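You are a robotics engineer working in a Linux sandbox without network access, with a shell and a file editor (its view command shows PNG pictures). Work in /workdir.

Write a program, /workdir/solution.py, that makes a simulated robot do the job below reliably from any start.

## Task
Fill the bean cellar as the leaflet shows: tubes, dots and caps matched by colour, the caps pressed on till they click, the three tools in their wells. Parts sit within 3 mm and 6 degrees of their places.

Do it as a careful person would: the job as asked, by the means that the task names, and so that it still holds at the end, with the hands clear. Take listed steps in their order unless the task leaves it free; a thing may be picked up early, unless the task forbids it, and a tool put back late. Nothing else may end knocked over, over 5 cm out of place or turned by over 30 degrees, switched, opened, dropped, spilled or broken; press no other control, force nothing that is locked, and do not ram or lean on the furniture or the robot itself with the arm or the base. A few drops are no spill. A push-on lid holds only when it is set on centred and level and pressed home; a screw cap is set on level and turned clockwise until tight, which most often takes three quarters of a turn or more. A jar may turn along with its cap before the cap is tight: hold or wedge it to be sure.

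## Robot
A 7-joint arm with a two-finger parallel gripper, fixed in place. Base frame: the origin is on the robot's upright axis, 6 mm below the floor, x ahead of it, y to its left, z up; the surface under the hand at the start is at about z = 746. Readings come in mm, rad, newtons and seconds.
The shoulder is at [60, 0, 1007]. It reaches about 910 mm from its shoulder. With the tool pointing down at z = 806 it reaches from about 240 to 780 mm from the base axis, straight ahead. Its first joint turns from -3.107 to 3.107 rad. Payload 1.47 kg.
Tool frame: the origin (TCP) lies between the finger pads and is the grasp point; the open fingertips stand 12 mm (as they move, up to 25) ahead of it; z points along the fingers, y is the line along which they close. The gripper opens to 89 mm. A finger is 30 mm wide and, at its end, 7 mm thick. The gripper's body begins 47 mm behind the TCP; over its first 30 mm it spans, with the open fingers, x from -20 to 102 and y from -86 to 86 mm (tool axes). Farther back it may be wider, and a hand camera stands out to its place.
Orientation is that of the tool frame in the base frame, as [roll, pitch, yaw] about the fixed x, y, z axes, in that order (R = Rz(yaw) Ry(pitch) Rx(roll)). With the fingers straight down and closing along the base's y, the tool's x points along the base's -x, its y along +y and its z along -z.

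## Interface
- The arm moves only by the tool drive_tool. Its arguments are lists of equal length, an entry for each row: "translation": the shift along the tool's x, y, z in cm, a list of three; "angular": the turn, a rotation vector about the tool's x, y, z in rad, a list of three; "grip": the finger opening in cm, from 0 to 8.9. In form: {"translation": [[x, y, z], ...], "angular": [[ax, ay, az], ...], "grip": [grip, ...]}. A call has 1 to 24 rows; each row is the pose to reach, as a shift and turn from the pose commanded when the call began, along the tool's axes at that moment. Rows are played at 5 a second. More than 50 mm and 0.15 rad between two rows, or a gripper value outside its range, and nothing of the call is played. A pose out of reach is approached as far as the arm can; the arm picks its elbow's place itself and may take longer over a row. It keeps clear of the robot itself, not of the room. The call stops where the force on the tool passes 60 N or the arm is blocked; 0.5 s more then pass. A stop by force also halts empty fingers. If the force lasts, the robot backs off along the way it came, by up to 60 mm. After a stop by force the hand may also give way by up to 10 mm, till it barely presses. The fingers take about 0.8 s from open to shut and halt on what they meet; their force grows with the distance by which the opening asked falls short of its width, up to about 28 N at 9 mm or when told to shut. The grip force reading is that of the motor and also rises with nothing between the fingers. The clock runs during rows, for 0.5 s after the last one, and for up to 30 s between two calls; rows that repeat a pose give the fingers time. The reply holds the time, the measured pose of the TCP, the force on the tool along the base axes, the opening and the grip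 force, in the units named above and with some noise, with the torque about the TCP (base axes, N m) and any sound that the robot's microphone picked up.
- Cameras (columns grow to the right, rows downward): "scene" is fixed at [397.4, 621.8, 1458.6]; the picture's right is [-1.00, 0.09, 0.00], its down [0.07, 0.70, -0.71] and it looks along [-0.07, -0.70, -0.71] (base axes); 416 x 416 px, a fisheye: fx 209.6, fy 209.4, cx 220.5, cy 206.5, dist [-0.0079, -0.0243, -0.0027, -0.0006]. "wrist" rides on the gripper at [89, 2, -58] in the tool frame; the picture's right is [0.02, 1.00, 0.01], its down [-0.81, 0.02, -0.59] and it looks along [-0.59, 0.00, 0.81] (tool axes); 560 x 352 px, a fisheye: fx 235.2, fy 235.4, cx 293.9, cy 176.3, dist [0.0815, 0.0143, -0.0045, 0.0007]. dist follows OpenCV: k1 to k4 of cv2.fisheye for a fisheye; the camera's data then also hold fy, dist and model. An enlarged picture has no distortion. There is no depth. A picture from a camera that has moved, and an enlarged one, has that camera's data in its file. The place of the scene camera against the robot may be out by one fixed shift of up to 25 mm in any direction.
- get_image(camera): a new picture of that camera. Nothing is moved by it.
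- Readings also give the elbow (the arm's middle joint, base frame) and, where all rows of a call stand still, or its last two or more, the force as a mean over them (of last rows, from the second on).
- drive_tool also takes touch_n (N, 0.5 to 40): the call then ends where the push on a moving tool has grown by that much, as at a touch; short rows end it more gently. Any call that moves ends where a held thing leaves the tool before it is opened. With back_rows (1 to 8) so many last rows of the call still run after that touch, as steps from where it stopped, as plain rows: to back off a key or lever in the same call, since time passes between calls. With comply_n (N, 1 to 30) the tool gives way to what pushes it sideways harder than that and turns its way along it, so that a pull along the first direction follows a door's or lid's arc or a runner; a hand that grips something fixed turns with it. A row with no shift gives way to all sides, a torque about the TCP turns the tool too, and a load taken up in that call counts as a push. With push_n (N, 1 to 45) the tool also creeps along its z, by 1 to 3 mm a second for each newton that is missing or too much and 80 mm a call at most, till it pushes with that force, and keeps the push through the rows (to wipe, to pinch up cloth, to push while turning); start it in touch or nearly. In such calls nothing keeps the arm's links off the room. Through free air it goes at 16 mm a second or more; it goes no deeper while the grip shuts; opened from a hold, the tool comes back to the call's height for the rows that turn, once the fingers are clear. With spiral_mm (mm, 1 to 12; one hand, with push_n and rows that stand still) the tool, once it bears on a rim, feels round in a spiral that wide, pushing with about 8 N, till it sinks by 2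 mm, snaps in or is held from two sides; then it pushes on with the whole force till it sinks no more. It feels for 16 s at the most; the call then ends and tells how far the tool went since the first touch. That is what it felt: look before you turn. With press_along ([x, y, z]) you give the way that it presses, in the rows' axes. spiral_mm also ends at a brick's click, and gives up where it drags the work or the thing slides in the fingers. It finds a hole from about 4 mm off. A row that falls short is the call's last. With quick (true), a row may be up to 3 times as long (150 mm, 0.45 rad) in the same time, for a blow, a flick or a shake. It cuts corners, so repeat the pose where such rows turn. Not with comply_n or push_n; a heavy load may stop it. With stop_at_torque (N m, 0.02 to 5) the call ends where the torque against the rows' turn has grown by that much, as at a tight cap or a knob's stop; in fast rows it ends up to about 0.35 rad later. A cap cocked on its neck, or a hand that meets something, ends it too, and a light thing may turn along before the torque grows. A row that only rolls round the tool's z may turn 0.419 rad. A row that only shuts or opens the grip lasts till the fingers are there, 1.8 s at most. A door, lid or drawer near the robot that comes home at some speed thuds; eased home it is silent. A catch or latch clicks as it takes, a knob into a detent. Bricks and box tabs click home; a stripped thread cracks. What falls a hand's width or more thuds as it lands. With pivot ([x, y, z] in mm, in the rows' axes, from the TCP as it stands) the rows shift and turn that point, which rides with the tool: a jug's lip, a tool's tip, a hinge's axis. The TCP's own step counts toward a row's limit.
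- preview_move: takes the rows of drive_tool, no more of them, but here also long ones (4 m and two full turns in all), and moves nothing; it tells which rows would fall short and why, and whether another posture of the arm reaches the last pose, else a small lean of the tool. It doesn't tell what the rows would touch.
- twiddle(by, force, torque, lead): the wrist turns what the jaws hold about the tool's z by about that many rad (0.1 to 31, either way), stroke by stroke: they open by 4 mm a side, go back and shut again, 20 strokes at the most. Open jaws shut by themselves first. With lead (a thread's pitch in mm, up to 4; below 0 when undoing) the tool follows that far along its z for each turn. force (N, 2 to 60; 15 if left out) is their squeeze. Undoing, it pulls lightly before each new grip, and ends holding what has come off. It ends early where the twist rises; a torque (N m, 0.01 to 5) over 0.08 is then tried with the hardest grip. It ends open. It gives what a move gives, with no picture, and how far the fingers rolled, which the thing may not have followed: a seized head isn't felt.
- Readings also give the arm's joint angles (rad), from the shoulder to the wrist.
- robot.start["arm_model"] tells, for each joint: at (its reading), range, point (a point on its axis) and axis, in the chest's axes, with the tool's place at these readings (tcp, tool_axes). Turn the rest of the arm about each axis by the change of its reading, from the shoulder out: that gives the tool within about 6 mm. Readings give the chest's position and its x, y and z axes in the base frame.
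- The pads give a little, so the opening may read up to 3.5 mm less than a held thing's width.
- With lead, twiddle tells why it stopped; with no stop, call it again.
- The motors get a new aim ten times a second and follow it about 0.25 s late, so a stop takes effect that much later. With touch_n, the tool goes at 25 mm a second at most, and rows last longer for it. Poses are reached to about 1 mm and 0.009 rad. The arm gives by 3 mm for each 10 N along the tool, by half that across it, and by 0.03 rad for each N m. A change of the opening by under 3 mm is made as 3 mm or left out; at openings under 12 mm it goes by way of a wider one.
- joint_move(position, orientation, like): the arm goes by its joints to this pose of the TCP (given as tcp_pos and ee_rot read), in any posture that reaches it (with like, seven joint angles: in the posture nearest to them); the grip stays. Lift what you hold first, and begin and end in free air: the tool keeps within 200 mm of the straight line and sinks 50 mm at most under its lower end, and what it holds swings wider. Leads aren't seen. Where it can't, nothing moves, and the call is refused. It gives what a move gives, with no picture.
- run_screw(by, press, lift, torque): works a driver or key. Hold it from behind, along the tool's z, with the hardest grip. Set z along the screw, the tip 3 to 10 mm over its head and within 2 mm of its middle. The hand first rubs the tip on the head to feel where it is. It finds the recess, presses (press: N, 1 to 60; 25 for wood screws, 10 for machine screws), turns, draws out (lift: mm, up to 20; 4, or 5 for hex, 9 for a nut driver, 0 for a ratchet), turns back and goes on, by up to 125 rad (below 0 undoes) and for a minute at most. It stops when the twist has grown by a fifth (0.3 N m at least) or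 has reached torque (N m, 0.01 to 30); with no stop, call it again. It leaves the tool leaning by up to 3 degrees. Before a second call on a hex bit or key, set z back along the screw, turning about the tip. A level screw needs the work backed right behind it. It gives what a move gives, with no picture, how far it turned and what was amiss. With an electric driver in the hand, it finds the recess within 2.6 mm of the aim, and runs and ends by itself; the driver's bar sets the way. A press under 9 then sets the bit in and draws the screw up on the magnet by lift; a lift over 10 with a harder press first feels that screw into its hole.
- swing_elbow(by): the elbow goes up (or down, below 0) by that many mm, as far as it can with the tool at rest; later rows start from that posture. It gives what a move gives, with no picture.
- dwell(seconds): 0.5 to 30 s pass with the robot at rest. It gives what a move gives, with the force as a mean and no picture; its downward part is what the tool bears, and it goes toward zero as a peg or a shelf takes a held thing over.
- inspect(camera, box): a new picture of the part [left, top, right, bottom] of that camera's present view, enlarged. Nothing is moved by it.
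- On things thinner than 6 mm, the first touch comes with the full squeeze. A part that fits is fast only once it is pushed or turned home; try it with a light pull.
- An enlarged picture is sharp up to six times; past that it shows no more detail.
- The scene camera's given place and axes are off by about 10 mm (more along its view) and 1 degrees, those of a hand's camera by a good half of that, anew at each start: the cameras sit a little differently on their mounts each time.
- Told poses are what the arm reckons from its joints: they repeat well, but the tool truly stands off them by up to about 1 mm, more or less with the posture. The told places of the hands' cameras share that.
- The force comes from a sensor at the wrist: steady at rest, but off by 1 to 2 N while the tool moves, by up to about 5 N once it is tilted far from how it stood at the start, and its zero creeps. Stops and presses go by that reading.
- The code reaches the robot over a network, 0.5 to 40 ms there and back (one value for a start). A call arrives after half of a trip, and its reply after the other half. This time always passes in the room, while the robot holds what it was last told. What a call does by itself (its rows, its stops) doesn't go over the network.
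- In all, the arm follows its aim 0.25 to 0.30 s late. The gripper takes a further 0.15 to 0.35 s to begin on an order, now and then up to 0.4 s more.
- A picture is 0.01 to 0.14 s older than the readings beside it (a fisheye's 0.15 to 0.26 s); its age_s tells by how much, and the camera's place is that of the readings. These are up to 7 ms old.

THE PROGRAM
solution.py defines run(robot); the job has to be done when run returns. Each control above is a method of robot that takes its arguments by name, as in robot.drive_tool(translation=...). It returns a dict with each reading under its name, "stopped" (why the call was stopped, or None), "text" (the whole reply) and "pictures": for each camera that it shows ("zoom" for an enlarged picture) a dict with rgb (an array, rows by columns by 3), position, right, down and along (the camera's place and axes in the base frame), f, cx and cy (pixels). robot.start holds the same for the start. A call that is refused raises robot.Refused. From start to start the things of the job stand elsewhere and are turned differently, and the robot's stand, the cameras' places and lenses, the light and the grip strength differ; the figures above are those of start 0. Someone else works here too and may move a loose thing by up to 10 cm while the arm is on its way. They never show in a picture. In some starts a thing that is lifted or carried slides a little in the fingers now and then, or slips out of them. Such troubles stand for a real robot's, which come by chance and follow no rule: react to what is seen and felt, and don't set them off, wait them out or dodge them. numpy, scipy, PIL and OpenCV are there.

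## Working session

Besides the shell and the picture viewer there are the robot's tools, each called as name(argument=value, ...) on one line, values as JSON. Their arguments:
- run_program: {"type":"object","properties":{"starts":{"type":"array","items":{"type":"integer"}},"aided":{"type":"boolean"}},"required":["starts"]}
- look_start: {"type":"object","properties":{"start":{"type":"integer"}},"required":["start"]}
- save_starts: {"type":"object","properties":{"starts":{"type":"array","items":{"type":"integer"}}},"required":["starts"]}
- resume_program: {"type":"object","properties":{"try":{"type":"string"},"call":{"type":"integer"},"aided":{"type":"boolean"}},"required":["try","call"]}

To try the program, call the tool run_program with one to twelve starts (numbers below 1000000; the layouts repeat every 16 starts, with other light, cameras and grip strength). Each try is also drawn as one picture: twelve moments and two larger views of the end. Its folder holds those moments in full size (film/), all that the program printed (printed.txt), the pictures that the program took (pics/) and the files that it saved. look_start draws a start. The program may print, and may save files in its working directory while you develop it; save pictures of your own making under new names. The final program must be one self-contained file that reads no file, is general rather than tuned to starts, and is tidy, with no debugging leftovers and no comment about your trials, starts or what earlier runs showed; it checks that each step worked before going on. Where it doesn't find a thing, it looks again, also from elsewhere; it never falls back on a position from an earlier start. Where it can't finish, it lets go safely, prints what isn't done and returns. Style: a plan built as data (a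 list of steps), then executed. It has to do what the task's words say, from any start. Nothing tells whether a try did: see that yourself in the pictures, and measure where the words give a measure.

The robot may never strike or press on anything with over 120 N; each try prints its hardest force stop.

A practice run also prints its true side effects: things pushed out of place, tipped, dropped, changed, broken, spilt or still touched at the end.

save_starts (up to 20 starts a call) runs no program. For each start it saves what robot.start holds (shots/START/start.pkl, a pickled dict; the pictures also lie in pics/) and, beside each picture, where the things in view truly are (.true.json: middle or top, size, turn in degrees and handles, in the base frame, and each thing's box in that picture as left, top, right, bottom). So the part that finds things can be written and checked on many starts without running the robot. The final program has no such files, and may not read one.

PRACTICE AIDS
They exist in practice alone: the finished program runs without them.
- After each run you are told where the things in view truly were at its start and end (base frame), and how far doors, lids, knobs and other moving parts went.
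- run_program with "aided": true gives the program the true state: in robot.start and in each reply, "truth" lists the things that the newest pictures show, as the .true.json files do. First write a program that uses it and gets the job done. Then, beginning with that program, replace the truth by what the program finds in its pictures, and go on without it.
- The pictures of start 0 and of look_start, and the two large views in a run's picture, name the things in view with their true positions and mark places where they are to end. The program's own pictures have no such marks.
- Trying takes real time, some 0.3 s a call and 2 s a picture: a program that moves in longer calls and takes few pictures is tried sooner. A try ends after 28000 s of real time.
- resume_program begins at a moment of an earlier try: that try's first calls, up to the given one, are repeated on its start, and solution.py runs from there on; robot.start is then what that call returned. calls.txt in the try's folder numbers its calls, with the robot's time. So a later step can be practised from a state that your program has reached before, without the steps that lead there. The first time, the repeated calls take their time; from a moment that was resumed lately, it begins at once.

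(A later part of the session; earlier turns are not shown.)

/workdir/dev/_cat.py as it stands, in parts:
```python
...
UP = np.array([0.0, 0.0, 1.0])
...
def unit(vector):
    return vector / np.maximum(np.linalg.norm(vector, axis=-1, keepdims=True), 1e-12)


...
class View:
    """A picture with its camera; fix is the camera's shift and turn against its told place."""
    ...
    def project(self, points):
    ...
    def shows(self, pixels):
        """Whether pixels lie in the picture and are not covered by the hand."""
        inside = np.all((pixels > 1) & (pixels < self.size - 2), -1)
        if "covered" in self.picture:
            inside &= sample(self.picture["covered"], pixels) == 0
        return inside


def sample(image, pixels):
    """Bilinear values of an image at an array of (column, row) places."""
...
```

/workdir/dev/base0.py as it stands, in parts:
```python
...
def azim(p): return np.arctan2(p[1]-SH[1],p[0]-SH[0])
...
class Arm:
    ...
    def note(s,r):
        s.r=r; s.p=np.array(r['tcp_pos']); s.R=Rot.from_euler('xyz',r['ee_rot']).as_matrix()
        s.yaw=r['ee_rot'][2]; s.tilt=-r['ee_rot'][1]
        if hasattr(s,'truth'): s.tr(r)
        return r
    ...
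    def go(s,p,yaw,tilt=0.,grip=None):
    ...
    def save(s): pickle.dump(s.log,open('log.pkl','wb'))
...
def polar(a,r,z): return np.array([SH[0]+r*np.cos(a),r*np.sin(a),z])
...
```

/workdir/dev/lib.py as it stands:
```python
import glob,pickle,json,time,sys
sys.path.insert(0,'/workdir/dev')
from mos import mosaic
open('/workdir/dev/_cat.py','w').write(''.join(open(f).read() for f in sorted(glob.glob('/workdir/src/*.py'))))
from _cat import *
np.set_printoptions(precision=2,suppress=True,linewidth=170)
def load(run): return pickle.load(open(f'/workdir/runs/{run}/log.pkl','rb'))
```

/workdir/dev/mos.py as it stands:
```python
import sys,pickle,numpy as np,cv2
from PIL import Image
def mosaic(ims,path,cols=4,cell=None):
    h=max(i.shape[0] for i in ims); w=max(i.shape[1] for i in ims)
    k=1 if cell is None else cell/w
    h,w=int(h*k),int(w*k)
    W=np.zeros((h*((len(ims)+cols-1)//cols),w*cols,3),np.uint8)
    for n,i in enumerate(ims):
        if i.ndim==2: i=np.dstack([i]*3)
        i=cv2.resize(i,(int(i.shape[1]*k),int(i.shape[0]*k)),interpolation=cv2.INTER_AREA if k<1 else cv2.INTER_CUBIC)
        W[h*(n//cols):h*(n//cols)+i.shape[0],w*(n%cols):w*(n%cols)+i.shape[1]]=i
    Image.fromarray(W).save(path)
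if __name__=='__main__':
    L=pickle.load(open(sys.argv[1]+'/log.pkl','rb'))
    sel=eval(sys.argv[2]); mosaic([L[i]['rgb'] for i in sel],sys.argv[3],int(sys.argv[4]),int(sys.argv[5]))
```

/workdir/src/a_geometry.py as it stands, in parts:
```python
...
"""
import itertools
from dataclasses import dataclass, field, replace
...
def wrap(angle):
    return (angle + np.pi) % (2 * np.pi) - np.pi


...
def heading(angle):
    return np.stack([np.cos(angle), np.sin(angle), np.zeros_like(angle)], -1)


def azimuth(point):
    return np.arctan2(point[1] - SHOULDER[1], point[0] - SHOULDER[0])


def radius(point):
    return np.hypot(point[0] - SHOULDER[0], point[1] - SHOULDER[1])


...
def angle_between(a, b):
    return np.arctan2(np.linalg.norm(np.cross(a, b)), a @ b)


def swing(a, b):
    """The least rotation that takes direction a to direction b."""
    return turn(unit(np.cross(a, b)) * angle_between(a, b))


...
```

View /workdir/pics/a.png

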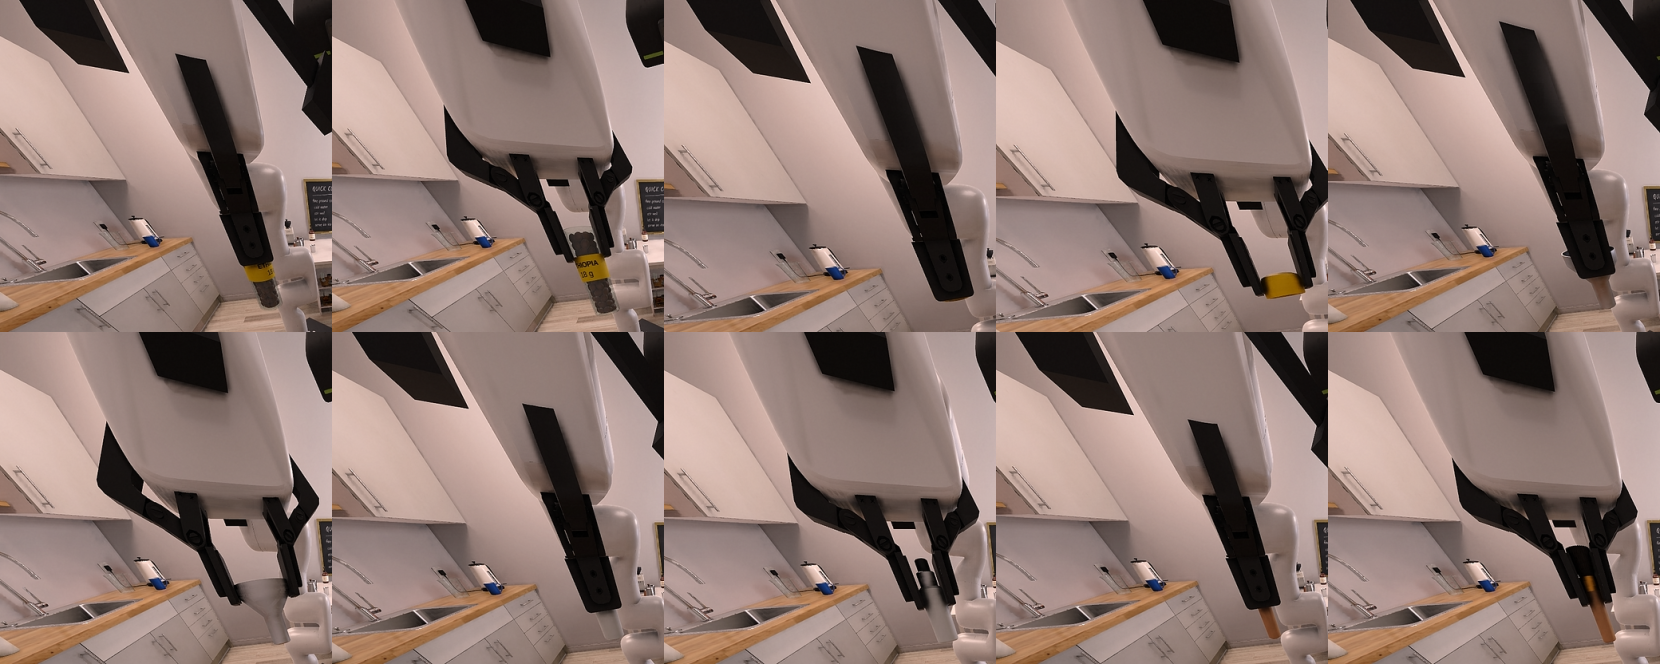

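View /workdir/pics/b.png

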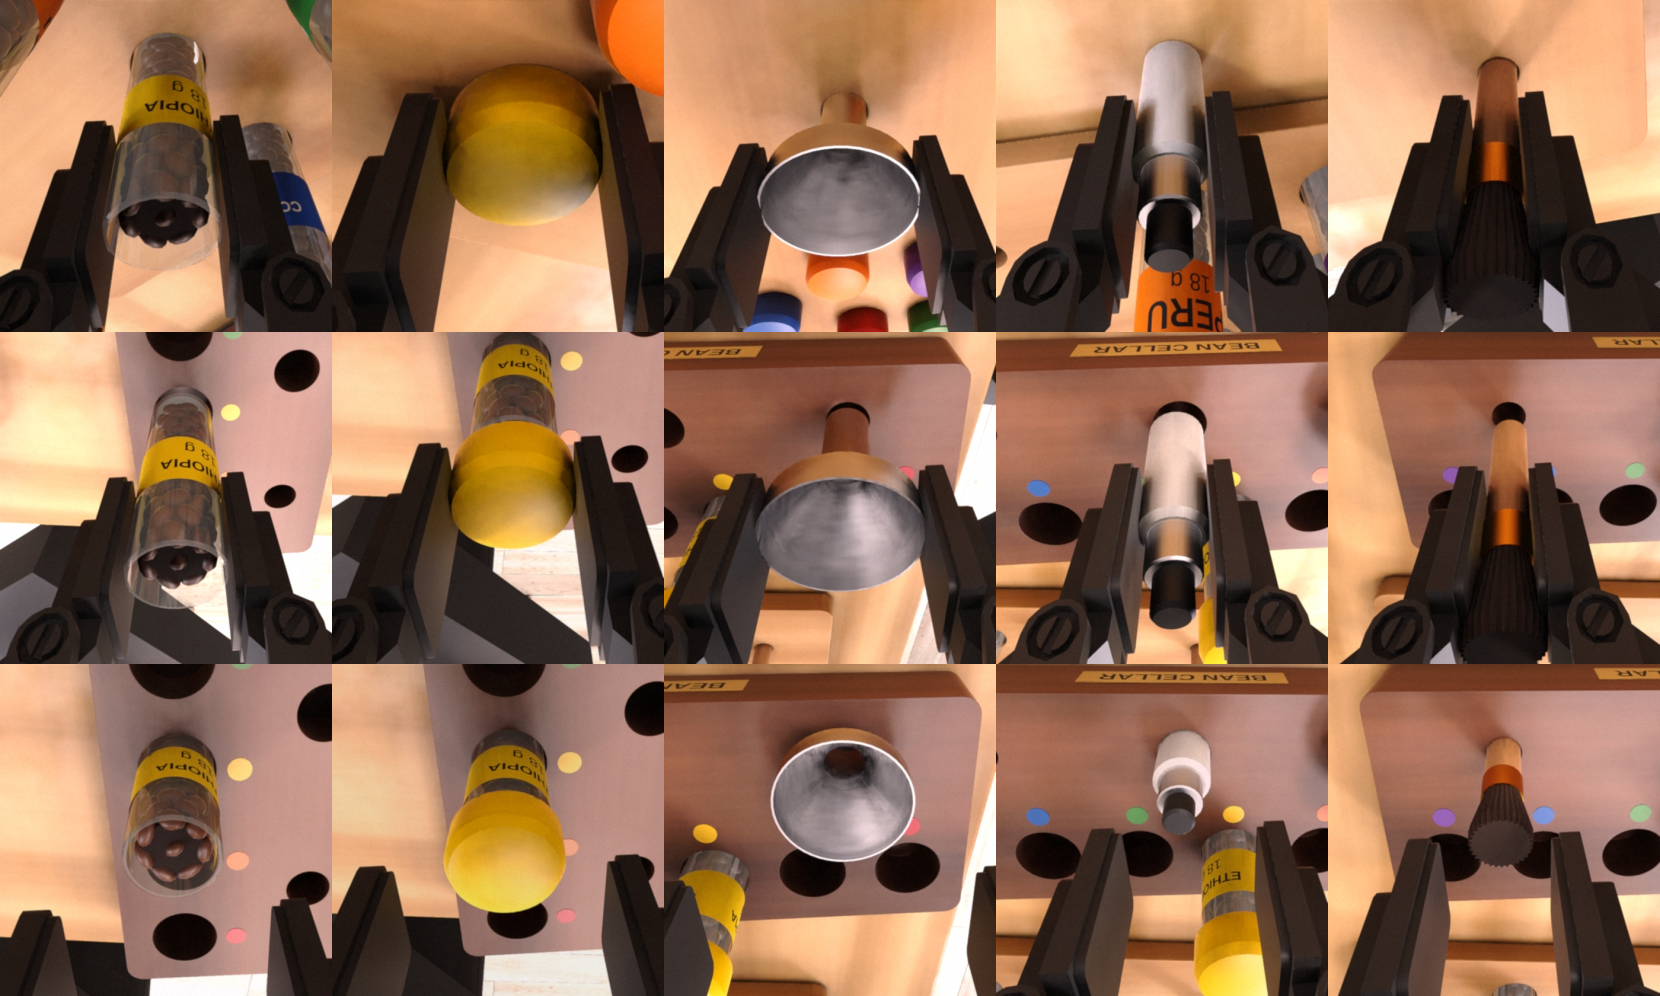

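```bash
cd /workdir; cat > dev/exp4.py <<'EOF'
def run(robot):
    np.set_printoptions(precision=2,suppress=True)
    A=Arm(robot)
    try: A.go(polar(azim(A.p),480,1090),azim(A.p),0.5)
    except robot.Refused: print(A.r['text'])
    A.go([560,200,1050],0.3,0); print(A.r['joint angles'],A.r['elbow'])
    r=A.note(robot.swing_elbow(by=100)); print(r['text'])
    A.go([560,200,900],0.3,0)
    cmd=A.p.copy(); R=A.R.copy()
    def mv(d,n=1,hold=3,**kw):
        nonlocal cmd
        d=np.array(d,float); T=[(R.T@d*min(i,n)/n/10).tolist() for i in range(1,n+hold+1)]
        r=A.note(robot.drive_tool(translation=T,angular=[[0,0,0]]*len(T),grip=[8.9]*len(T),**kw)); cmd=cmd+d
        print(d,kw,'err',A.p-cmd,np.array(r['ee_rot'])*1000,r['clock'])
    for d in [(0,0,0),(0,0,0),(.3,0,0),(.3,0,0),(.3,0,0),(1,0,0),(-.3,0,0),(-.3,0,0),(-1,0,0),(0,.3,0),(0,.3,0),(0,1,0),(0,-.5,0),(0,-.5,0),(0,0,-2),(0,0,-2),(0,0,-10),(0,0,10),(0,0,-10),(20,0,0),(0,0,-5),(-20,0,0),(0,0,-5),(0,20,0),(0,0,5),(0,-20,0),(0,0,0),(0,0,-5)]: mv(d)
    for i in range(3): mv((0,0,-4),2,0,touch_n=4)
    r=A.note(robot.dwell(seconds=3)); print(A.p-cmd)
EOF
cat dev/base0.py dev/exp4.py > solution.py
```

```text
(no output)
```

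run_program(starts=[22], aided=true)

```text
start 22: the program ran to its end; ended at 50 s after 37 calls; force stops 0; side effects: none; picture: runs/007_start22/film.png
truly, at the start (base frame, mm): bean cellar block middle [480.0, 198.0, 757.0], turned -4.0 degrees; red bean tube middle [851.0, 117.0, 786.0], turned 17.0 degrees; orange bean tube middle [199.0, 503.0, 781.0], turned 123.0 degrees; yellow bean tube middle [254.0, 568.0, 781.0], turned -135.0 degrees; green bean tube middle [809.0, 62.0, 786.0], turned -145.0 degrees; blue bean tube middle [757.0, 100.0, 786.0], turned -90.0 degrees; purple bean tube middle [799.0, 156.0, 786.0], turned 98.0 degrees; bean funnel middle [341.0, 467.0, 772.0], turned 49.0 degrees; bean mister middle [706.0, 139.0, 779.0], turned 159.0 degrees; grinder brush middle [740.0, -5.0, 784.0], turned -71.0 degrees; red tube cap middle [347.0, 339.0, 762.0], turned 137.0 degrees; orange tube cap middle [316.0, 282.0, 762.0], turned -60.0 degrees; green tube cap middle [246.0, 315.0, 762.0], turned 38.0 degrees; blue tube cap middle [299.0, 383.0, 762.0], turned 180.0 degrees; bean tube board middle [745.0, 84.0, 745.0], turned -37.0 degrees
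truly, at the end (base frame, mm): bean cellar block middle [480.0, 198.0, 757.0], turned -4.0 degrees; red bean tube middle [851.0, 117.0, 786.0], turned 17.0 degrees; green bean tube middle [809.0, 62.0, 786.0], turned -145.0 degrees; blue bean tube middle [757.0, 100.0, 786.0], turned -90.0 degrees; purple bean tube middle [799.0, 156.0, 786.0], turned 98.0 degrees; bean funnel middle [341.0, 467.0, 772.0], turned 49.0 degrees; bean mister middle [706.0, 139.0, 779.0], turned 159.0 degrees; grinder brush middle [740.0, -5.0, 784.0], turned -71.0 degrees; red tube cap middle [347.0, 339.0, 762.0], turned 137.0 degrees; orange tube cap middle [316.0, 282.0, 762.0], turned -60.0 degrees; green tube cap middle [246.0, 315.0, 762.0], turned 38.0 degrees; blue tube cap middle [299.0, 383.0, 762.0], turned 180.0 degrees; bean tube board middle [745.0, 84.0, 745.0], turned -37.0 degrees
tact_force: [-0.1, 0.0, 0.0]
wrist_torque: [0.0, 0.0, 0.01]
grip_width: 88.9
finger_force: 0.1
joint angles: [0.735, 1.784, -2.546, 1.829, 1.543, 2.714, 3.063]
elbow: [299.1, 175.8, 987.2]
out of reach, approached as far as the arm can: row 1
chest position: [0.1, 0.1, 1007.1]
chest axes: [[1.0, 0.0, 0.0], [0.0, 1.0, 0.0], [0.0, 0.0, 1.0]]
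short 220.9296946994677 1.915
[0. 0. 0.] {} err [0. 0. 0.] [-3140.  -152.  2215.] 5.9
[0. 0. 0.] {} err [0. 0. 0.] [-3140.  -152.  2215.] 7.2
[0.3 0.  0. ] {} err [-0.3  0.1  0. ] [-3140.  -152.  2215.] 8.6
[0.3 0.  0. ] {} err [-0.6  0.1  0. ] [-3140.  -152.  2215.] 9.9
[0.3 0.  0. ] {} err [-0.9  0.   0. ] [-3140.  -152.  2215.] 11.3
[1. 0. 0.] {} err [-1.7  0.1 -0.8] [-3131.  -153.  2215.] 12.8
[-0.3  0.   0. ] {} err [-1.4  0.1 -0.8] [-3131.  -153.  2215.] 14.1
[-0.3  0.   0. ] {} err [-1.1  0.1 -0.8] [-3131.  -153.  2215.] 15.5
[-1.  0.  0.] {} err [-1.  -0.5 -0.9] [-3131.  -153.  2213.] 16.8
[0.  0.3 0. ] {} err [-1.  -0.9 -0.8] [-3131.  -153.  2214.] 18.1
[0.  0.3 0. ] {} err [-0.7  0.5 -0.9] [-3131.  -153.  2214.] 19.5
[0. 1. 0.] {} err [-0.8 -0.3 -0.6] [-3131.  -153.  2214.] 20.9
[ 0.  -0.5  0. ] {} err [-0.8  0.2 -0.6] [-3131.  -153.  2214.] 22.2
[ 0.  -0.5  0. ] {} err [-0.7  0.7 -0.6] [-3131.  -153.  2214.] 23.6
[ 0.  0. -2.] {} err [-1.5  0.1 -1.1] [-3131.  -153.  2214.] 24.9
[ 0.  0. -2.] {} err [-1.3 -0.1 -0.9] [-3131.  -155.  2213.] 26.2
[  0.   0. -10.] {} err [-1.4 -0.2 -1.4] [-3131.  -153.  2222.] 28.4
[ 0.  0. 10.] {} err [-0.6 -0.4 -0.6] [-3133.  -152.  2215.] 30.5
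[  0.   0. -10.] {} err [-1.2  0.4 -1.9] [-3133.  -152.  2224.] 32.0
[20.  0.  0.] {} err [-21.1   0.4  -1.9] [-3133.  -152.  2224.] 32.8
[ 0.  0. -5.] {} err [-21.2   0.4  -2.4] [-3133.  -152.  2224.] 34.1
[-20.   0.   0.] {} err [-21.3  -0.1  -2.1] [-3133.  -152.  2224.] 35.5
[ 0.  0. -5.] {} err [-21.2   0.1  -1. ] [-3133.  -152.  2224.] 36.8
[ 0. 20.  0.] {} err [-21.7   0.4  -1.7] [-3133.  -152.  2224.] 38.2
[0. 0. 5.] {} err [-22.1   0.7  -1.7] [-3133.  -152.  2224.] 39.5
[  0. -20.   0.] {} err [-21.4   0.   -1.7] [-3128.  -157.  2220.] 40.9
[0. 0. 0.] {} err [-21.4   0.   -1.7] [-3128.  -157.  2220.] 42.2
[ 0.  0. -5.] {} err [-21.5  -0.1  -1.7] [-3128.  -157.  2220.] 43.6
[ 0.  0. -4.] {'touch_n': 4} err [-21.6  -0.1  -1.4] [-3128.  -157.  2220.] 44.5
[ 0.  0. -4.] {'touch_n': 4} err [-21.5  -0.1  -2.2] [-3128.  -157.  2220.] 45.5
[ 0.  0. -4.] {'touch_n': 4} err [-21.5  -0.1  -1.5] [-3128.  -157.  2220.] 46.4
[-21.5  -0.2  -1.5]
```

```bash
cd /workdir; head -34 runs/007_start22/printed.txt | grep -v -e chest -e torque -e finger -e grip_w -e contact
```

```text
clock: 2.2
tcp_pos: [485.2, 29.1, 1018.3]
ee_rot: [-3.14, -0.152, 2.215]
joint angles: [0.733, 1.785, -2.546, 1.829, 1.543, 2.714, 3.063]
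elbow: [299.1, 175.8, 987.2]
out of reach, approached as far as the arm can: row 8 (row 8: joint 7 at its end (1 is at the shoulder); short by 5.0 mm and 0.105 rad)
joints allow a turn about the tool's z of: [0.0, -6.109]
short 189.0126450796348 1.915
[0.735, 1.784, -2.546, 1.827, 1.543, 2.714, 3.063] [299.1, 175.8, 987.2]
clock: 3.8
tcp_pos: [485.2, 29.2, 1018.5]
ee_rot: [-3.14, -0.152, 2.215]
joint angles: [0.735, 1.784, -2.546, 1.829, 1.543, 2.714, 3.063]
elbow: [299.1, 175.8, 987.2]
out of reach, approached as far as the arm can: row 1
short 220.9296946994677 1.915
[0. 0. 0.] {} err [0. 0. 0.] [-3140.  -152.  2215.] 5.9
[0. 0. 0.] {} err [0. 0. 0.] [-3140.  -152.  2215.] 7.2
[0.3 0.  0. ] {} err [-0.3  0.1  0. ] [-3140.  -152.  2215.] 8.6
[0.3 0.  0. ] {} err [-0.6  0.1  0. ] [-3140.  -152.  2215.] 9.9
[0.3 0.  0. ] {} err [-0.9  0.   0. ] [-3140.  -152.  2215.] 11.3
[1. 0. 0.] {} err [-1.7  0.1 -0.8] [-3131.  -153.  2215.] 12.8
```

```bash
cd /workdir; python3 - <<'EOF'
s=open('dev/exp4.py').read()
a=s.index("    try: A.go(polar"); b=s.index("    A.go([560,200,900]")
s=s[:a]+"""    print(robot.start['joint angles']); az=azim(A.p)
    r=A.note(robot.joint_move(position=polar(az,460,1080).tolist(),orientation=[np.pi,0,az],like=[az,-.2,0,1.9,0,1.4,0])); print(r['joint angles'],r['clock'],r['tcp_pos'])
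"""+s[b:]
s=s.replace("np.array(r['ee_rot'])*1000,r['clock']","(Rot.from_matrix(A.R@R.T).as_rotvec()*1000).round(),(np.array(r['joint angles'])*1000).astype(int)")
open('dev/exp4.py','w').write(s)
EOF
cat dev/base0.py dev/exp4.py > solution.py
```

```text
(no output)
```

run_program(starts=[22])

```text
start 22: the program ran to its end; ended at 50 s after 34 calls; force stops 0; side effects: none; picture: runs/008_start22/film.png
truly, at the start (base frame, mm): bean cellar block middle [480.0, 198.0, 757.0], turned -4.0 degrees; red bean tube middle [851.0, 117.0, 786.0], turned 17.0 degrees; orange bean tube middle [199.0, 503.0, 781.0], turned 123.0 degrees; yellow bean tube middle [254.0, 568.0, 781.0], turned -135.0 degrees; green bean tube middle [809.0, 62.0, 786.0], turned -145.0 degrees; blue bean tube middle [757.0, 100.0, 786.0], turned -90.0 degrees; purple bean tube middle [799.0, 156.0, 786.0], turned 98.0 degrees; bean funnel middle [341.0, 467.0, 772.0], turned 49.0 degrees; bean mister middle [706.0, 139.0, 779.0], turned 159.0 degrees; grinder brush middle [740.0, -5.0, 784.0], turned -71.0 degrees; red tube cap middle [347.0, 339.0, 762.0], turned 137.0 degrees; orange tube cap middle [316.0, 282.0, 762.0], turned -60.0 degrees; green tube cap middle [246.0, 315.0, 762.0], turned 38.0 degrees; blue tube cap middle [299.0, 383.0, 762.0], turned 180.0 degrees; bean tube board middle [745.0, 84.0, 745.0], turned -37.0 degrees
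truly, at the end (base frame, mm): bean cellar block middle [480.0, 198.0, 757.0], turned -4.0 degrees; red bean tube middle [851.0, 117.0, 786.0], turned 17.0 degrees; orange bean tube middle [199.0, 503.0, 781.0], turned 123.0 degrees; yellow bean tube middle [254.0, 568.0, 781.0], turned -135.0 degrees; green bean tube middle [809.0, 62.0, 786.0], turned -145.0 degrees; blue bean tube middle [757.0, 100.0, 786.0], turned -90.0 degrees; purple bean tube middle [799.0, 156.0, 786.0], turned 98.0 degrees; bean funnel middle [341.0, 467.0, 772.0], turned 49.0 degrees; bean mister middle [706.0, 139.0, 779.0], turned 159.0 degrees; grinder brush middle [740.0, -5.0, 784.0], turned -71.0 degrees; red tube cap middle [347.0, 339.0, 762.0], turned 137.0 degrees; orange tube cap middle [316.0, 282.0, 762.0], turned -60.0 degrees; yellow tube cap middle [221.0, 409.0, 762.0], turned -46.0 degrees; green tube cap middle [246.0, 315.0, 762.0], turned 38.0 degrees; blue tube cap middle [299.0, 383.0, 762.0], turned 180.0 degrees; bean tube board middle [745.0, 84.0, 745.0], turned -37.0 degrees
 -14  979   94]
[0.3 0.  0. ] {} err [0.7 0.8 0. ] [0. 0. 0.] [ 326  293   58 1866  -14  981   94]
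[0.3 0.  0. ] {} err [0.4 0.8 0.1] [0. 0. 0.] [ 326  293   58 1866  -14  981   94]
[0.3 0.  0. ] {} err [0.1 0.8 0.1] [0. 0. 0.] [ 326  293   58 1866  -14  981   94]
[1. 0. 0.] {} err [0.5 0.1 0.1] [0. 0. 0.] [ 325  297   58 1861  -14  983   93]
[-0.3  0.   0. ] {} err [0.8 0.1 0.2] [0. 0. 0.] [ 325  297   58 1861  -14  983   93]
[-0.3  0.   0. ] {} err [1.1 0.1 0.2] [0. 0. 0.] [ 325  297   58 1861  -14  983   93]
[-1.  0.  0.] {} err [0.6 0.7 0.2] [0. 0. 0.] [ 326  293   58 1866  -14  981   94]
[0.  0.3 0. ] {} err [0.6 0.4 0.2] [0. 0. 0.] [ 326  293   58 1866  -14  981   94]
[0.  0.3 0. ] {} err [0.6 0.1 0.2] [0. 0. 0.] [ 326  293   58 1866  -14  981   94]
[0. 1. 0.] {} err [0.2 0.  0.1] [0. 0. 0.] [ 328  293   59 1866  -14  981   96]
[ 0.  -0.5  0. ] {} err [0.2 0.5 0.1] [0. 0. 0.] [ 328  293   59 1866  -14  981   96]
[ 0.  -0.5  0. ] {} err [ 0.6 -0.1  0. ] [0. 0. 0.] [ 326  293   58 1866  -14  981   94]
[ 0.  0. -2.] {} err [0.7 0.1 0.1] [0. 0. 0.] [ 326  297   58 1868  -14  976   94]
[ 0.  0. -2.] {} err [0.4 0.  0.1] [0. 0. 0.] [ 326  298   58 1871  -14  970   94]
[  0.   0. -10.] {} err [ 0.  -0.1 -0.2] [0. 0. 0.] [ 326  311   58 1885  -16  944   96]
[ 0.  0. 10.] {} err [0.6 0.4 0.3] [0. 0. 0.] [ 326  298   59 1871  -14  970   96]
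[  0.   0. -10.] {} err [ 0.4  0.2 -0.3] [0. 0. 0.] [ 326  312   59 1883  -16  944   96]
[20.  0.  0.] {} err [0.3 0.6 0. ] [0. 0. 0.] [ 319  370   54 1798  -17  970   84]
[ 0.  0. -5.] {} err [0.7 0.7 0.1] [0. 0. 0.] [ 319  377   54 1803  -17  960   86]
[-20.   0.   0.] {} err [0.6 0.2 0.3] [0. 0. 0.] [ 325  318   59 1890  -17  932   96]
[ 0.  0. -5.] {} err [0.7 0.3 0.1] [0. 0. 0.] [ 325  325   59 1894  -17  920   98]
[ 0. 20.  0.] {} err [0.4 0.2 0.1] [0. 0. 0.] [ 351  349   70 1861  -23  930  136]
[0. 0. 5.] {} err [0.  0.2 0.1] [0. 0. 0.] [ 351  342   72 1857  -23  942  134]
[  0. -20.   0.] {} err [0.7 0.5 0.2] [0. 0. 0.] [ 325  319   61 1887  -17  932   98]
[0. 0. 0.] {} err [0.7 0.4 0.2] [0. 0. 0.] [ 325  319   61 1887  -17  932   98]
[ 0.  0. -5.] {} err [0.3 0.4 0.1] [0. 0. 0.] [ 325  325   61 1895  -17  920   98]
[ 0.  0. -4.] {'touch_n': 4} err [ 0.6  0.5 -0.2] [0. 0. 0.] [ 325  332   61 1899  -19  909   98]
[ 0.  0. -4.] {'touch_n': 4} err [0.4 0.5 0.1] [0. 0. 0.] [ 325  337   61 1902  -19  901   99]
[ 0.  0. -4.] {'touch_n': 4} err [ 0.1  0.3 -0.1] [0. 0. 0.] [ 325  342   61 1908  -19  890   99]
[0.3 0.4 0.3]
```

```bash
cd /workdir; head -14 runs/008_start22/printed.txt
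```

```text
[1.567, 1.096, -2.025, 2.138, 0.932, 1.655, 2.429]
[0.168, -0.066, -0.094, 1.791, -0.009, 1.415, 0.005] 3.7 [518.7, 30.8, 1080.0]
[0. 0. 0.] {} err [0.1 0.  0.2] [0. 0. 0.] [ 326  291   58 1869  -14  979   94]
[0. 0. 0.] {} err [0.  0.  0.1] [0. 0. 0.] [ 326  291   58 1869  -14  979   94]
[0.3 0.  0. ] {} err [0.7 0.8 0. ] [0. 0. 0.] [ 326  293   58 1866  -14  981   94]
[0.3 0.  0. ] {} err [0.4 0.8 0.1] [0. 0. 0.] [ 326  293   58 1866  -14  981   94]
[0.3 0.  0. ] {} err [0.1 0.8 0.1] [0. 0. 0.] [ 326  293   58 1866  -14  981   94]
[1. 0. 0.] {} err [0.5 0.1 0.1] [0. 0. 0.] [ 325  297   58 1861  -14  983   93]
[-0.3  0.   0. ] {} err [0.8 0.1 0.2] [0. 0. 0.] [ 325  297   58 1861  -14  983   93]
[-0.3  0.   0. ] {} err [1.1 0.1 0.2] [0. 0. 0.] [ 325  297   58 1861  -14  983   93]
[-1.  0.  0.] {} err [0.6 0.7 0.2] [0. 0. 0.] [ 326  293   58 1866  -14  981   94]
[0.  0.3 0. ] {} err [0.6 0.4 0.2] [0. 0. 0.] [ 326  293   58 1866  -14  981   94]
[0.  0.3 0. ] {} err [0.6 0.1 0.2] [0. 0. 0.] [ 326  293   58 1866  -14  981   94]
[0. 1. 0.] {} err [0.2 0.  0.1] [0. 0. 0.] [ 328  293   59 1866  -14  981   96]
```

```bash
cd /workdir; cat > dev/t3.py <<'EOF'
from lib import *
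L=load('006_start2'); fix,top,yaw,s=pickle.load(open('runs/006_start2/cal.pkl','rb')); s=271/280
ims=[]
for p,foot in zip([p for p in L if p['tag'].startswith('held1')],[821.6-737.6,776.7-748.4,804-737.6,791.5-732.7,800.3-737.6]):
    v=View(p,fix); o=p['tcp']-[0,0,foot]; side=unit(np.cross(UP,v.eye-o)); k=7
    xs,hs=np.meshgrid(np.arange(-27 if 'fun' in p['tag'] else -21,27 if 'fun' in p['tag'] else 21,1/k),np.arange(100,-25,-1/k))
    im=sample(v.rgb,v.project(o+s*(xs[...,None]*side+hs[...,None]*UP))); im=(255*(im/255)**.6).astype('u1')
    for h in range(-20,100,5):
        y=int((100-h)*k); cv2.putText(im,str(h),(0,y),0,.4,(0,0,255))
        for x in range(-20,21,5): cv2.circle(im,(int((x-xs[0,0])*k),y),1,(0,255,0) if h%10 else (0,0,255),-1)
    ims.append(im)
from PIL import Image
Image.fromarray(np.hstack(ims)).save('pics/a.png')
EOF
python3 dev/t3.py
```

```text
(no output)
```

View /workdir/pics/a.png

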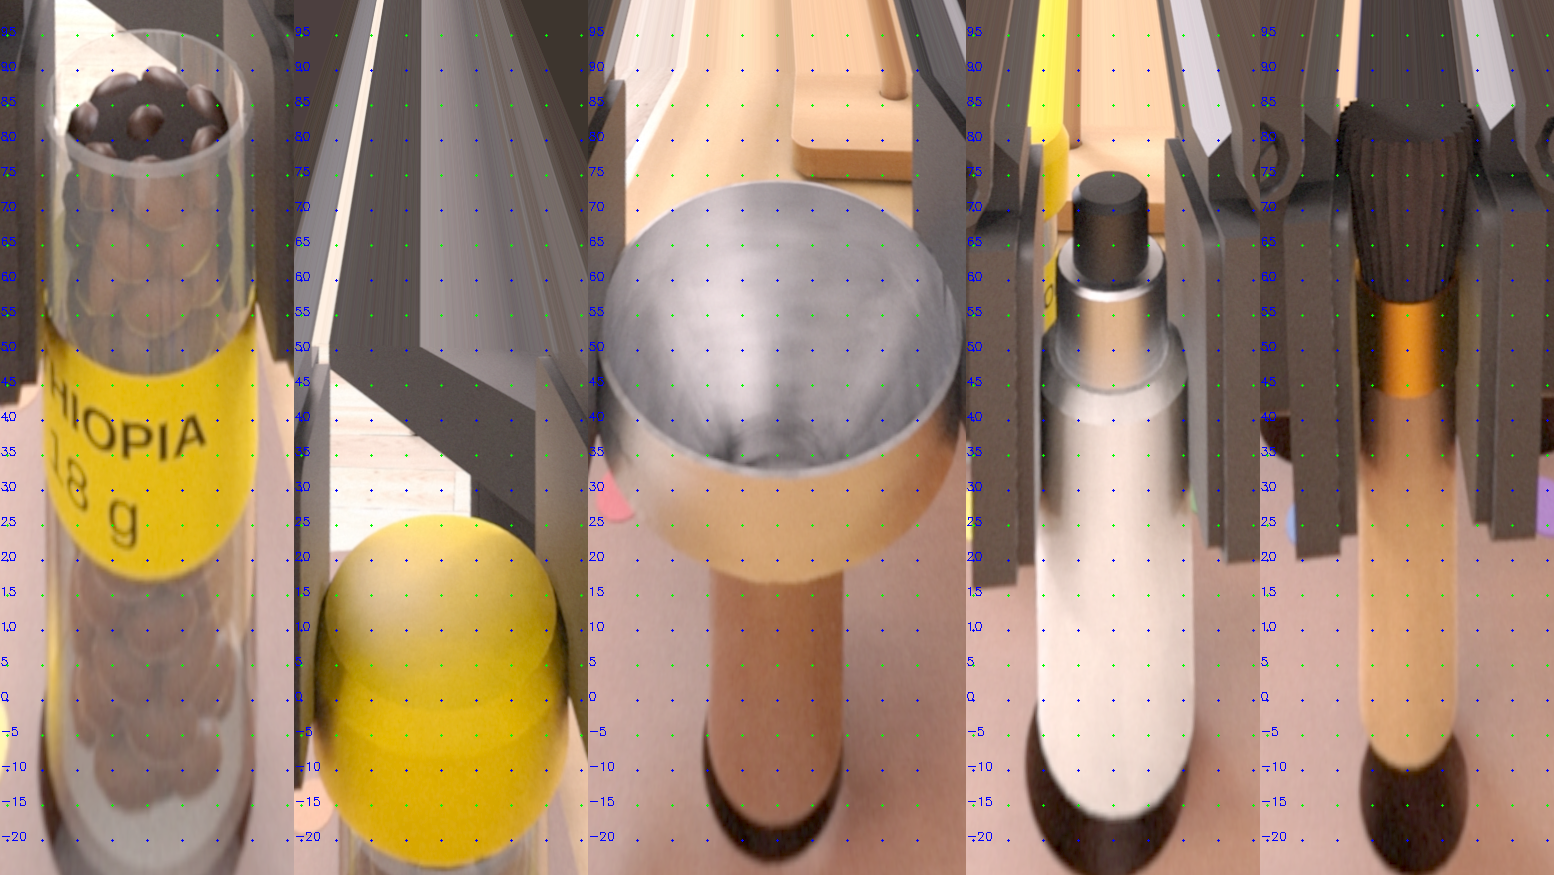

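```bash
cd /workdir; cat > src/d_shapes.py <<'EOF'
# ---------------------------------------------------------------- the parts


@dataclass(frozen=True)
class Shape:
    """A round part at scale 1; heights count from its foot."""
    name: str
    profile: tuple      # (height, radius) from foot to top
    rings: tuple        # heights of the edges that run round it
    sides: tuple        # spans of height over which its flanks show
    paints: tuple       # (height, radius, look) of telling spots
    grip_from: float    # height that the fingertips reach down to
    grip_at: float      # height at which the pads bear

    @property
    def height(self):
        return self.profile[-1][0]

    @property
    def width(self):
        return 2 * max(r for _, r in self.profile)

    def radius_at(self, height):
        return np.interp(height, *zip(*self.profile), left=-1, right=-1)


TUBE = Shape("tube", ((0, 15.0), (38.9, 15.0), (39, 15.2), (63, 15.2), (63.1, 15.0), (88, 15.0)),
             rings=(39, 63, 88), sides=((14, 86),),
             paints=((51, 15, "vivid"), (76, 0, "dark")), grip_from=56, grip_at=72)
CAP = Shape("cap", ((0, 18.0), (12, 18.0), (16.5, 16.7), (18, 0.1)),
            rings=(0, 16.5), sides=((1, 12),),
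            paints=((17, 10, "vivid"), (17, -10, "vivid")), grip_from=2.5, grip_at=8)
FUNNEL = Shape("funnel", ((0, 9.5), (28, 9.5), (49, 25.0), (60, 25.0)),
               rings=(0, 49, 60), sides=((2, 27), (50, 59)),
               paints=((60, 10, "grey"), (60, -14, "grey")), grip_from=36, grip_at=55)
MISTER = Shape("mister", ((0, 11.0), (50, 11.0), (52.5, 9.0), (52.6, 7.5), (63, 7.5), (63.1, 5.3), (74, 5.3)),
               rings=(0, 50, 63, 74), sides=((2, 48), (64, 73)),
               paints=((32, 6, "pale"), (69, 0, "dark")), grip_from=31, grip_at=41)
BRUSH = Shape("brush", ((0, 7.0), (49.9, 7.0), (50, 7.3), (63, 7.3), (84, 9.3)),
              rings=(0, 50, 63, 84), sides=((2, 62), (64, 83)),
              paints=((80, 0, "dark"), (72, 3, "dark"), (45, 3, "warm")), grip_from=40, grip_at=80)


@dataclass(frozen=True, eq=False)
class Body:
    """A shape at a place; foot and axis may also hold many trial places."""
    shape: Shape
    scale: float
    foot: np.ndarray
    axis: np.ndarray = field(default_factory=UP.copy)

    def at(self, height):
        return self.foot + self.scale * height * self.axis

    @property
    def middle(self):
        return self.at(self.shape.height / 2)

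    @property
    def lean(self):
        return angle_between(self.axis, UP)

    def moved(self, axes, shift):
        return replace(self, foot=self.foot @ axes.T + shift, axis=self.axis @ axes.T)

    def pick(self, index):
        return replace(self, foot=self.foot[index], axis=np.broadcast_to(self.axis, self.foot.shape)[index])

    def skin(self):
        """Points all over the surface."""
        heights = np.linspace(0, self.shape.height, 2 + int(self.shape.height / 9))
        ring = heading(np.arange(16) * np.pi / 8) @ swing(UP, unit(self.axis + 1e-6)).T
        radii = np.maximum(self.shape.radius_at(heights), self.shape.radius_at(heights - 4))
        return (self.at(heights[:, None, None]) + self.scale * radii[:, None, None] * ring).reshape(-1, 3)

    def hides(self, eye, points, margin):
        """Whether the body, grown by a margin, stands between the points and the eye."""
        steps = np.geomspace(1.0, 130.0, 40)[:, None]
        local = (points[:, None] + unit(eye - points)[:, None] * steps - self.foot) / self.scale
        height = local @ self.axis
        off_axis = np.sqrt(np.maximum(np.sum(local ** 2, -1) - height ** 2, 0))
        solid = self.shape.radius_at(np.clip(height, 0, self.shape.height)) + margin
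        return np.any((off_axis < solid) & (height > -margin) & (height < self.shape.height + margin), 1)

    def facing(self, eye):
        """Per place: foot, axis, the ways towards and past the eye, and the eye's distance and height."""
        foot = np.atleast_2d(self.foot)[:, None]
        axis = np.broadcast_to(self.axis, foot[:, 0].shape)[:, None]
        height = np.sum((eye - foot) * axis, -1, keepdims=True)
        across = eye - foot - height * axis
        distance = np.linalg.norm(across, axis=-1, keepdims=True) + 1e-6
        return foot, axis, across / distance, np.cross(axis, across / distance), distance, height

    def outline(self, eye, spacing):
        """Points and tangents of the edges, per place, about spacing mm apart."""
        height, size, angle, side, slope = outline_table(self.shape, spacing)
        foot, axis, towards, past, distance, eye_height = self.facing(eye)
        height, size = self.scale * height, self.scale * size
        grazing = np.arccos(np.clip((size + slope * (eye_height - height)) / distance, -1, 1))
        angle = np.where(side == 0, angle, side * grazing)
        out = np.cos(angle) * towards + np.sin(angle) * past
        return foot + height * axis + size * out, np.where(side == 0, np.cross(axis, out), axis + slope * out)

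    def paint_points(self, eye, height, size):
        foot, axis, towards, past, _, _ = self.facing(eye)
        angle = np.array([-0.6, 0.0, 0.6])[:, None]
        return foot + self.scale * (height * axis + size * (np.cos(angle) * towards + np.sin(angle) * past))


@functools.lru_cache(maxsize=None)
def outline_table(shape, spacing):
    """Columns of height, radius, angle, flank (-1, 1, or 0 on a ring) and slope for an outline."""
    rows = []
    for height in shape.rings:
        size = shape.radius_at(height)
        count = max(8, int(2 * np.pi * size / spacing))
        rows += [(height, size, 2 * np.pi * i / count, 0, 0) for i in range(count)]
    for low, high in shape.sides:
        slope = (shape.radius_at(high) - shape.radius_at(low)) / (high - low)
        for height in np.linspace(low, high, max(2, int((high - low) / (1.5 * spacing)))):
            rows += [(height, shape.radius_at(height), 0, side, slope) for side in (-1, 1)]
    return np.array(rows).T[..., None]


EOF
sed -i 's/^import itertools/import functools\nimport itertools/' src/a_geometry.py
cat > src/e_match.py <<'EOF'
# ---------------------------------------------------------------- finding parts

HUES = {"red": 358, "orange": 24, "yellow": 50, "green": 130, "blue": 220, "purple": 272}


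def edge_field(view, blur):
    """The edges' direction at each pixel, as a doubled angle whose length nears 1 on a clear edge."""
    smooth = cv2.GaussianBlur(np.sqrt(view.rgb.astype(np.float32)), (0, 0), blur)
    dx, dy = (blur * cv2.Sobel(smooth, cv2.CV_32F, *order, scale=1 / 8) for order in ((1, 0), (0, 1)))
    xx, yy, xy = (dx * dx).sum(2), (dy * dy).sum(2), (dx * dy).sum(2)
    return np.dstack([xx - yy, 2 * xy]) / (xx + yy + 0.08)[..., None]


def paint_maps(view):
    """For each look that a spot can have, how well each pixel has it (0 to 1)."""
    def ramp(value, low, high):
        return np.clip((value - low) / (high - low), 0, 1).astype(np.float32)

    colour = cv2.GaussianBlur(view.rgb.astype(np.float32), (0, 0), 0.8) + 4
    around = cv2.medianBlur(np.ascontiguousarray(view.rgb), 71).astype(np.float32) + 4
    value = colour.max(2)
    saturation = 1 - colour.min(2) / value
    unlike = np.linalg.norm(unit(colour) - unit(around), axis=2)
    grey = ramp(saturation, 0.45, 0.25)
    return {"dark": ramp(value / around.max(2), 0.9, 0.6),
            "vivid": ramp(saturation, 0.2, 0.45) * ramp(unlike, 0.02, 0.12) * ramp(value, 25, 50),
            "grey": grey * ramp(unlike, 0.03, 0.12),
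            "pale": grey * ramp(colour.min(2) / around.min(2), 0.7, 1.1),
            "warm": ramp(1 - colour[..., 2] / colour[..., 0], 0.25, 0.5)}


def paint_score(view, maps, trials):
    """Per trial place: how well its telling spots match, and whether the view shows them."""
    score, shown = 1.0, True
    for height, size, look in trials.shape.paints:
        pixels = view.project(trials.paint_points(view.eye, height, size))
        score = score * sample(maps[look], pixels).mean(1)
        shown = shown & view.shows(pixels).all(1)
    return score ** (1 / len(trials.shape.paints)), shown


def outline_score(view, edges, trials, spacing=6.0):
    """Per trial place: how well the picture's edges follow the outline (up to 1)."""
    points, tangents = trials.outline(view.eye, spacing)
    *_, distance, height = trials.facing(view.eye)
    _, firsts, groups = np.unique(np.rint(np.arctan2(height, distance).ravel() / 0.1),
                                  return_index=True, return_inverse=True)
    seen = ~np.array([trials.pick(i).hides(view.eye, points[i], -0.3) for i in firsts])[groups]
    pixels = view.project(points)
    along = unit(view.project(points + 0.2 * tangents) - pixels)
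    found = sample(edges, pixels)
    agree = (found[..., 0] * (along[..., 1] ** 2 - along[..., 0] ** 2)
             - found[..., 1] * 2 * along[..., 0] * along[..., 1])
    return np.sum(agree * seen * view.shows(pixels), 1) / seen.sum(1)


class Survey:
    """Several wide views of the table, searched together."""

    def __init__(self, views):
        self.layers = [(view, paint_maps(view), edge_field(view, 1.2)) for view in views]

    def score(self, trials, outlines):
        total, weight = 0.0, 0.5
        for view, maps, edges in self.layers:
            score, shown = paint_score(view, maps, trials)
            if outlines:
                score = score * outline_score(view, edges, trials)
            nearness = shown * np.minimum(1.0, (450 / np.linalg.norm(trials.foot - view.eye, axis=1)) ** 4)
            total, weight = total + score * nearness, weight + nearness
        return total / weight

    def search(self, trials, count):
        """The best-matching distinct places among the trials, as (score, body)."""
        likely = trials.pick(np.argsort(-self.score(trials, False))[:2500])
        scores = self.score(likely, True)
        found = []
        while len(found) < count and scores.max() > 0:
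            body = likely.pick(scores.argmax())
            scores[np.linalg.norm((likely.middle - body.middle)[:, :2], axis=1) < 26] = 0
            near = replace(body, foot=body.foot + lattice((-2, -1, 0, 1, 2), (-2, -1, 0, 1, 2), (-2.5, 0, 2.5)))
            fine = self.score(near, True)
            found.append((fine.max(), near.pick(fine.argmax())))
        return sorted(found, key=lambda entry: -entry[0])

    def hue(self, body):
        height, size, _ = body.shape.paints[0]
        return hue_of([(view, body.paint_points(view.eye, height, size)[0]) for view, _, _ in self.layers])


def lattice(*ticks):
    return np.stack(np.meshgrid(*ticks, indexing="ij"), -1).reshape(-1, len(ticks)).astype(float)


def hue_of(sightings):
    """The prevailing hue (degrees) at points in views."""
    colours = []
    for view, points in sightings:
        pixels = view.project(points)
        colours += list(sample(view.rgb.astype(np.float32), pixels)[view.shows(pixels)])
    if not colours:
        return np.nan
    hue, saturation, _ = cv2.cvtColor(np.array([colours]), cv2.COLOR_RGB2HSV)[0].T
    gaps = np.minimum(np.abs(hue_gap(hue[:, None], hue)), 30)
    return hue[np.argmin(gaps @ saturation ** 2)]


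def hue_gap(a, b):
    return (a - b + 180) % 360 - 180


EOF
cat > src/bb_hand.py <<'EOF'
# ---------------------------------------------------------------- the hand's bulk


def fingertip_reach(opening):
    """How far the fingertips stand ahead of the TCP; they swing on 55 mm links."""
    return np.sqrt(55.0 ** 2 - (opening / 2 - 9.0) ** 2) - 30.0


def hand_boxes(opening):
    """Boxes (low corner, high corner; tool axes) that hold the fingers, the body and the camera."""
    tip, pad = fingertip_reach(opening), opening / 2
    finger = [((-15, pad, tip - 20), (15, pad + 8, tip)),
              ((-16, pad, tip - 42), (16, pad + 15, tip - 20)),
              ((-20, pad, tip - 60), (20, pad + 28, tip - 42)),
              ((-20, pad, -110), (20, pad + 45, tip - 60))]
    mirrored = [((x0, -y1, z0), (x1, -y0, z1)) for (x0, y0, z0), (x1, y1, z1) in finger]
    body = [((-22, -60, -77), (22, 60, -47)), ((-65, -65, -260), (45, 65, -77)),
            ((68, -32, -115), (114, 32, -44))]
    return np.array(finger + mirrored + body, float)


def box_corners(boxes):
    return np.array([list(itertools.product(*box.T)) for box in boxes])


def hand_cover(view, position, axes, opening):
    """A mask of the pixels that the fingers and the hand's body cover."""
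    mask = np.zeros(view.rgb.shape[:2], np.uint8)
    for corners in box_corners(hand_boxes(opening)[:-2]):
        pixels = np.clip(view.project(corners @ axes.T + position), -5000, 5000)
        cv2.fillConvexPoly(mask, cv2.convexHull(np.rint(pixels).astype(np.int32)), 255)
    return mask


EOF
cat > dev/t4.py <<'EOF'
from lib import *
KIND={'bean tube':TUBE,'tube cap':CAP,'funnel':FUNNEL,'mister':MISTER,'brush':BRUSH}
ims=[]
for run in ['005_start16','005_start19','005_start25','005_start12','005_start20']:
    L=load(run); T=L[0]['all']; fix,b=pickle.load(open(f'runs/{run}/cal.pkl','rb')); V=[]
    for p in L:
        if p['tag']=='survey': v=View(p,fix); p['covered']=hand_cover(v,p['tcp'],p['R'],p['width']); V.append(v)
    im=V[3].rgb.copy(); im[...,1]=np.maximum(im[...,1],V[3].picture['covered']//2); ims.append(im)
    t0=time.time(); S=Survey(V)
    g=lattice(np.arange(-300,1000,5.),np.arange(-900,900,5.),[0]); r=radius(g.T); g=g[(r>260)&(r<880)&(abs(wrap(azimuth(g.T)-azimuth(b.top)))<1.25)]
    for key,shape in KIND.items():
        tr={n:np.array(t['centre']) for n,t in T.items() if n.endswith(key)}
        res=S.search(Body(shape,b.scale,g+[0,0,b.table_z+(16*b.scale if shape is CAP else 2.5)]),len(tr)+2)
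        out=[]
        for sc,body in res:
            n=min(tr,key=lambda n:np.linalg.norm(tr[n]-body.middle)); d=np.linalg.norm((tr[n]-body.middle)[:2])
            out.append('%.2f %s'%(sc,'%s %.0fmm h%.0f'%(n[:3],d,S.hue(body)) if d<8 else 'X(%.0f)'%d))
        print(run[4:],shape.name,' | '.join(out))
    print(time.time()-t0)
mosaic(ims,'pics/a.png',3)
EOF
python3 dev/t4.py
```

```text
start16 tube 0.51 ora 1mm h23 | 0.50 red 1mm h10 | 0.49 yel 2mm h44 | 0.42 gre 0mm h107 | 0.36 blu 1mm h227 | 0.31 pur 1mm h278 | 0.16 X(272) | 0.15 X(348)
start16 cap 0.77 blu 1mm h221 | 0.74 yel 1mm h49 | 0.72 red 0mm h359 | 0.69 ora 0mm h23 | 0.67 pur 0mm h265 | 0.61 gre 0mm h130 | 0.24 X(577) | 0.23 X(356)
start16 funnel 0.45 bea 4mm h26 | 0.15 X(456) | 0.14 X(174)
start16 mister 0.37 bea 1mm h27 | 0.14 X(453) | 0.13 X(761)
start16 brush 0.55 gri 2mm h22 | 0.28 X(647) | 0.23 X(171)
3.5005922317504883
start19 tube 0.50 yel 3mm h38 | 0.37 blu 2mm h223 | 0.36 gre 1mm h107 | 0.34 red 4mm h4 | 0.32 ora 4mm h15 | 0.28 pur 1mm h306 | 0.18 X(336) | 0.17 X(96)
start19 cap 0.77 blu 0mm h214 | 0.72 red 1mm h352 | 0.69 yel 1mm h43 | 0.69 ora 0mm h17 | 0.67 pur 0mm h265 | 0.64 gre 1mm h122 | 0.31 X(339) | 0.23 X(225)
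start19 funnel 0.60 bea 2mm h11 | 0.23 X(554) | 0.14 X(554)
start19 mister 0.40 bea 2mm h40 | 0.18 X(450) | 0.13 X(527)
start19 brush 0.57 gri 3mm h25 | 0.27 X(114) | 0.20 X(207)
3.35941219329834
start25 tube 0.59 gre 1mm h95 | 0.57 ora 0mm h21 | 0.53 red 0mm h10 | 0.52 yel 1mm h44 | 0.39 pur 1mm h312 | 0.37 blu 1mm h225 | 0.19 X(150) | 0.15 X(96)
start25 cap 0.73 red 1mm h358 | 0.70 ora 1mm h19 | 0.63 yel 2mm h42 | 0.55 blu 1mm h216 | 0.55 pur 1mm h282 | 0.52 gre 2mm h109 | 0.27 X(491) | 0.26 X(335)
start25 funnel 0.59 bea 2mm h33 | 0.21 X(234) | 0.14 X(489)
start25 mister 0.33 bea 1mm h32 | 0.12 X(233) | 0.11 X(269)
start25 brush 0.62 gri 1mm h27 | 0.29 X(157) | 0.23 X(514)
3.2902672290802
start12 tube 0.52 ora 0mm h14 | 0.50 red 0mm h0 | 0.49 gre 1mm h102 | 0.41 yel 1mm h42 | 0.41 blu 0mm h222 | 0.34 pur 1mm h293 | 0.18 X(339) | 0.17 X(236)
start12 cap 0.79 blu 1mm h214 | 0.73 yel 0mm h44 | 0.72 red 1mm h351 | 0.67 ora 1mm h18 | 0.66 pur 1mm h263 | 0.55 gre 1mm h122 | 0.40 X(421) | 0.28 X(440)
start12 funnel 0.66 bea 0mm h214 | 0.21 X(663) | 0.19 X(575)
start12 mister 0.39 bea 1mm h36 | 0.18 X(238) | 0.14 X(709)
start12 brush 0.60 gri 1mm h25 | 0.32 X(90) | 0.30 X(101)
3.21528697013855
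start20 tube 0.50 ora 1mm h22 | 0.45 yel 2mm h46 | 0.44 blu 1mm h226 | 0.43 red 1mm h5 | 0.40 pur 2mm h279 | 0.32 gre 1mm h123 | 0.14 X(90) | 0.11 X(83)
start20 cap 0.80 blu 1mm h224 | 0.77 red 2mm h2 | 0.76 yel 0mm h47 | 0.73 ora 1mm h24 | 0.71 pur 2mm h271 | 0.62 gre 3mm h129 | 0.21 X(464) | 0.18 X(421)
start20 funnel 0.57 bea 2mm h26 | 0.17 X(554) | 0.11 X(695)
start20 mister 0.31 bea 1mm h12 | 0.15 X(697) | 0.12 X(318)
start20 brush 0.59 gri 1mm h24 | 0.27 X(200) | 0.22 X(91)
3.346268892288208
```

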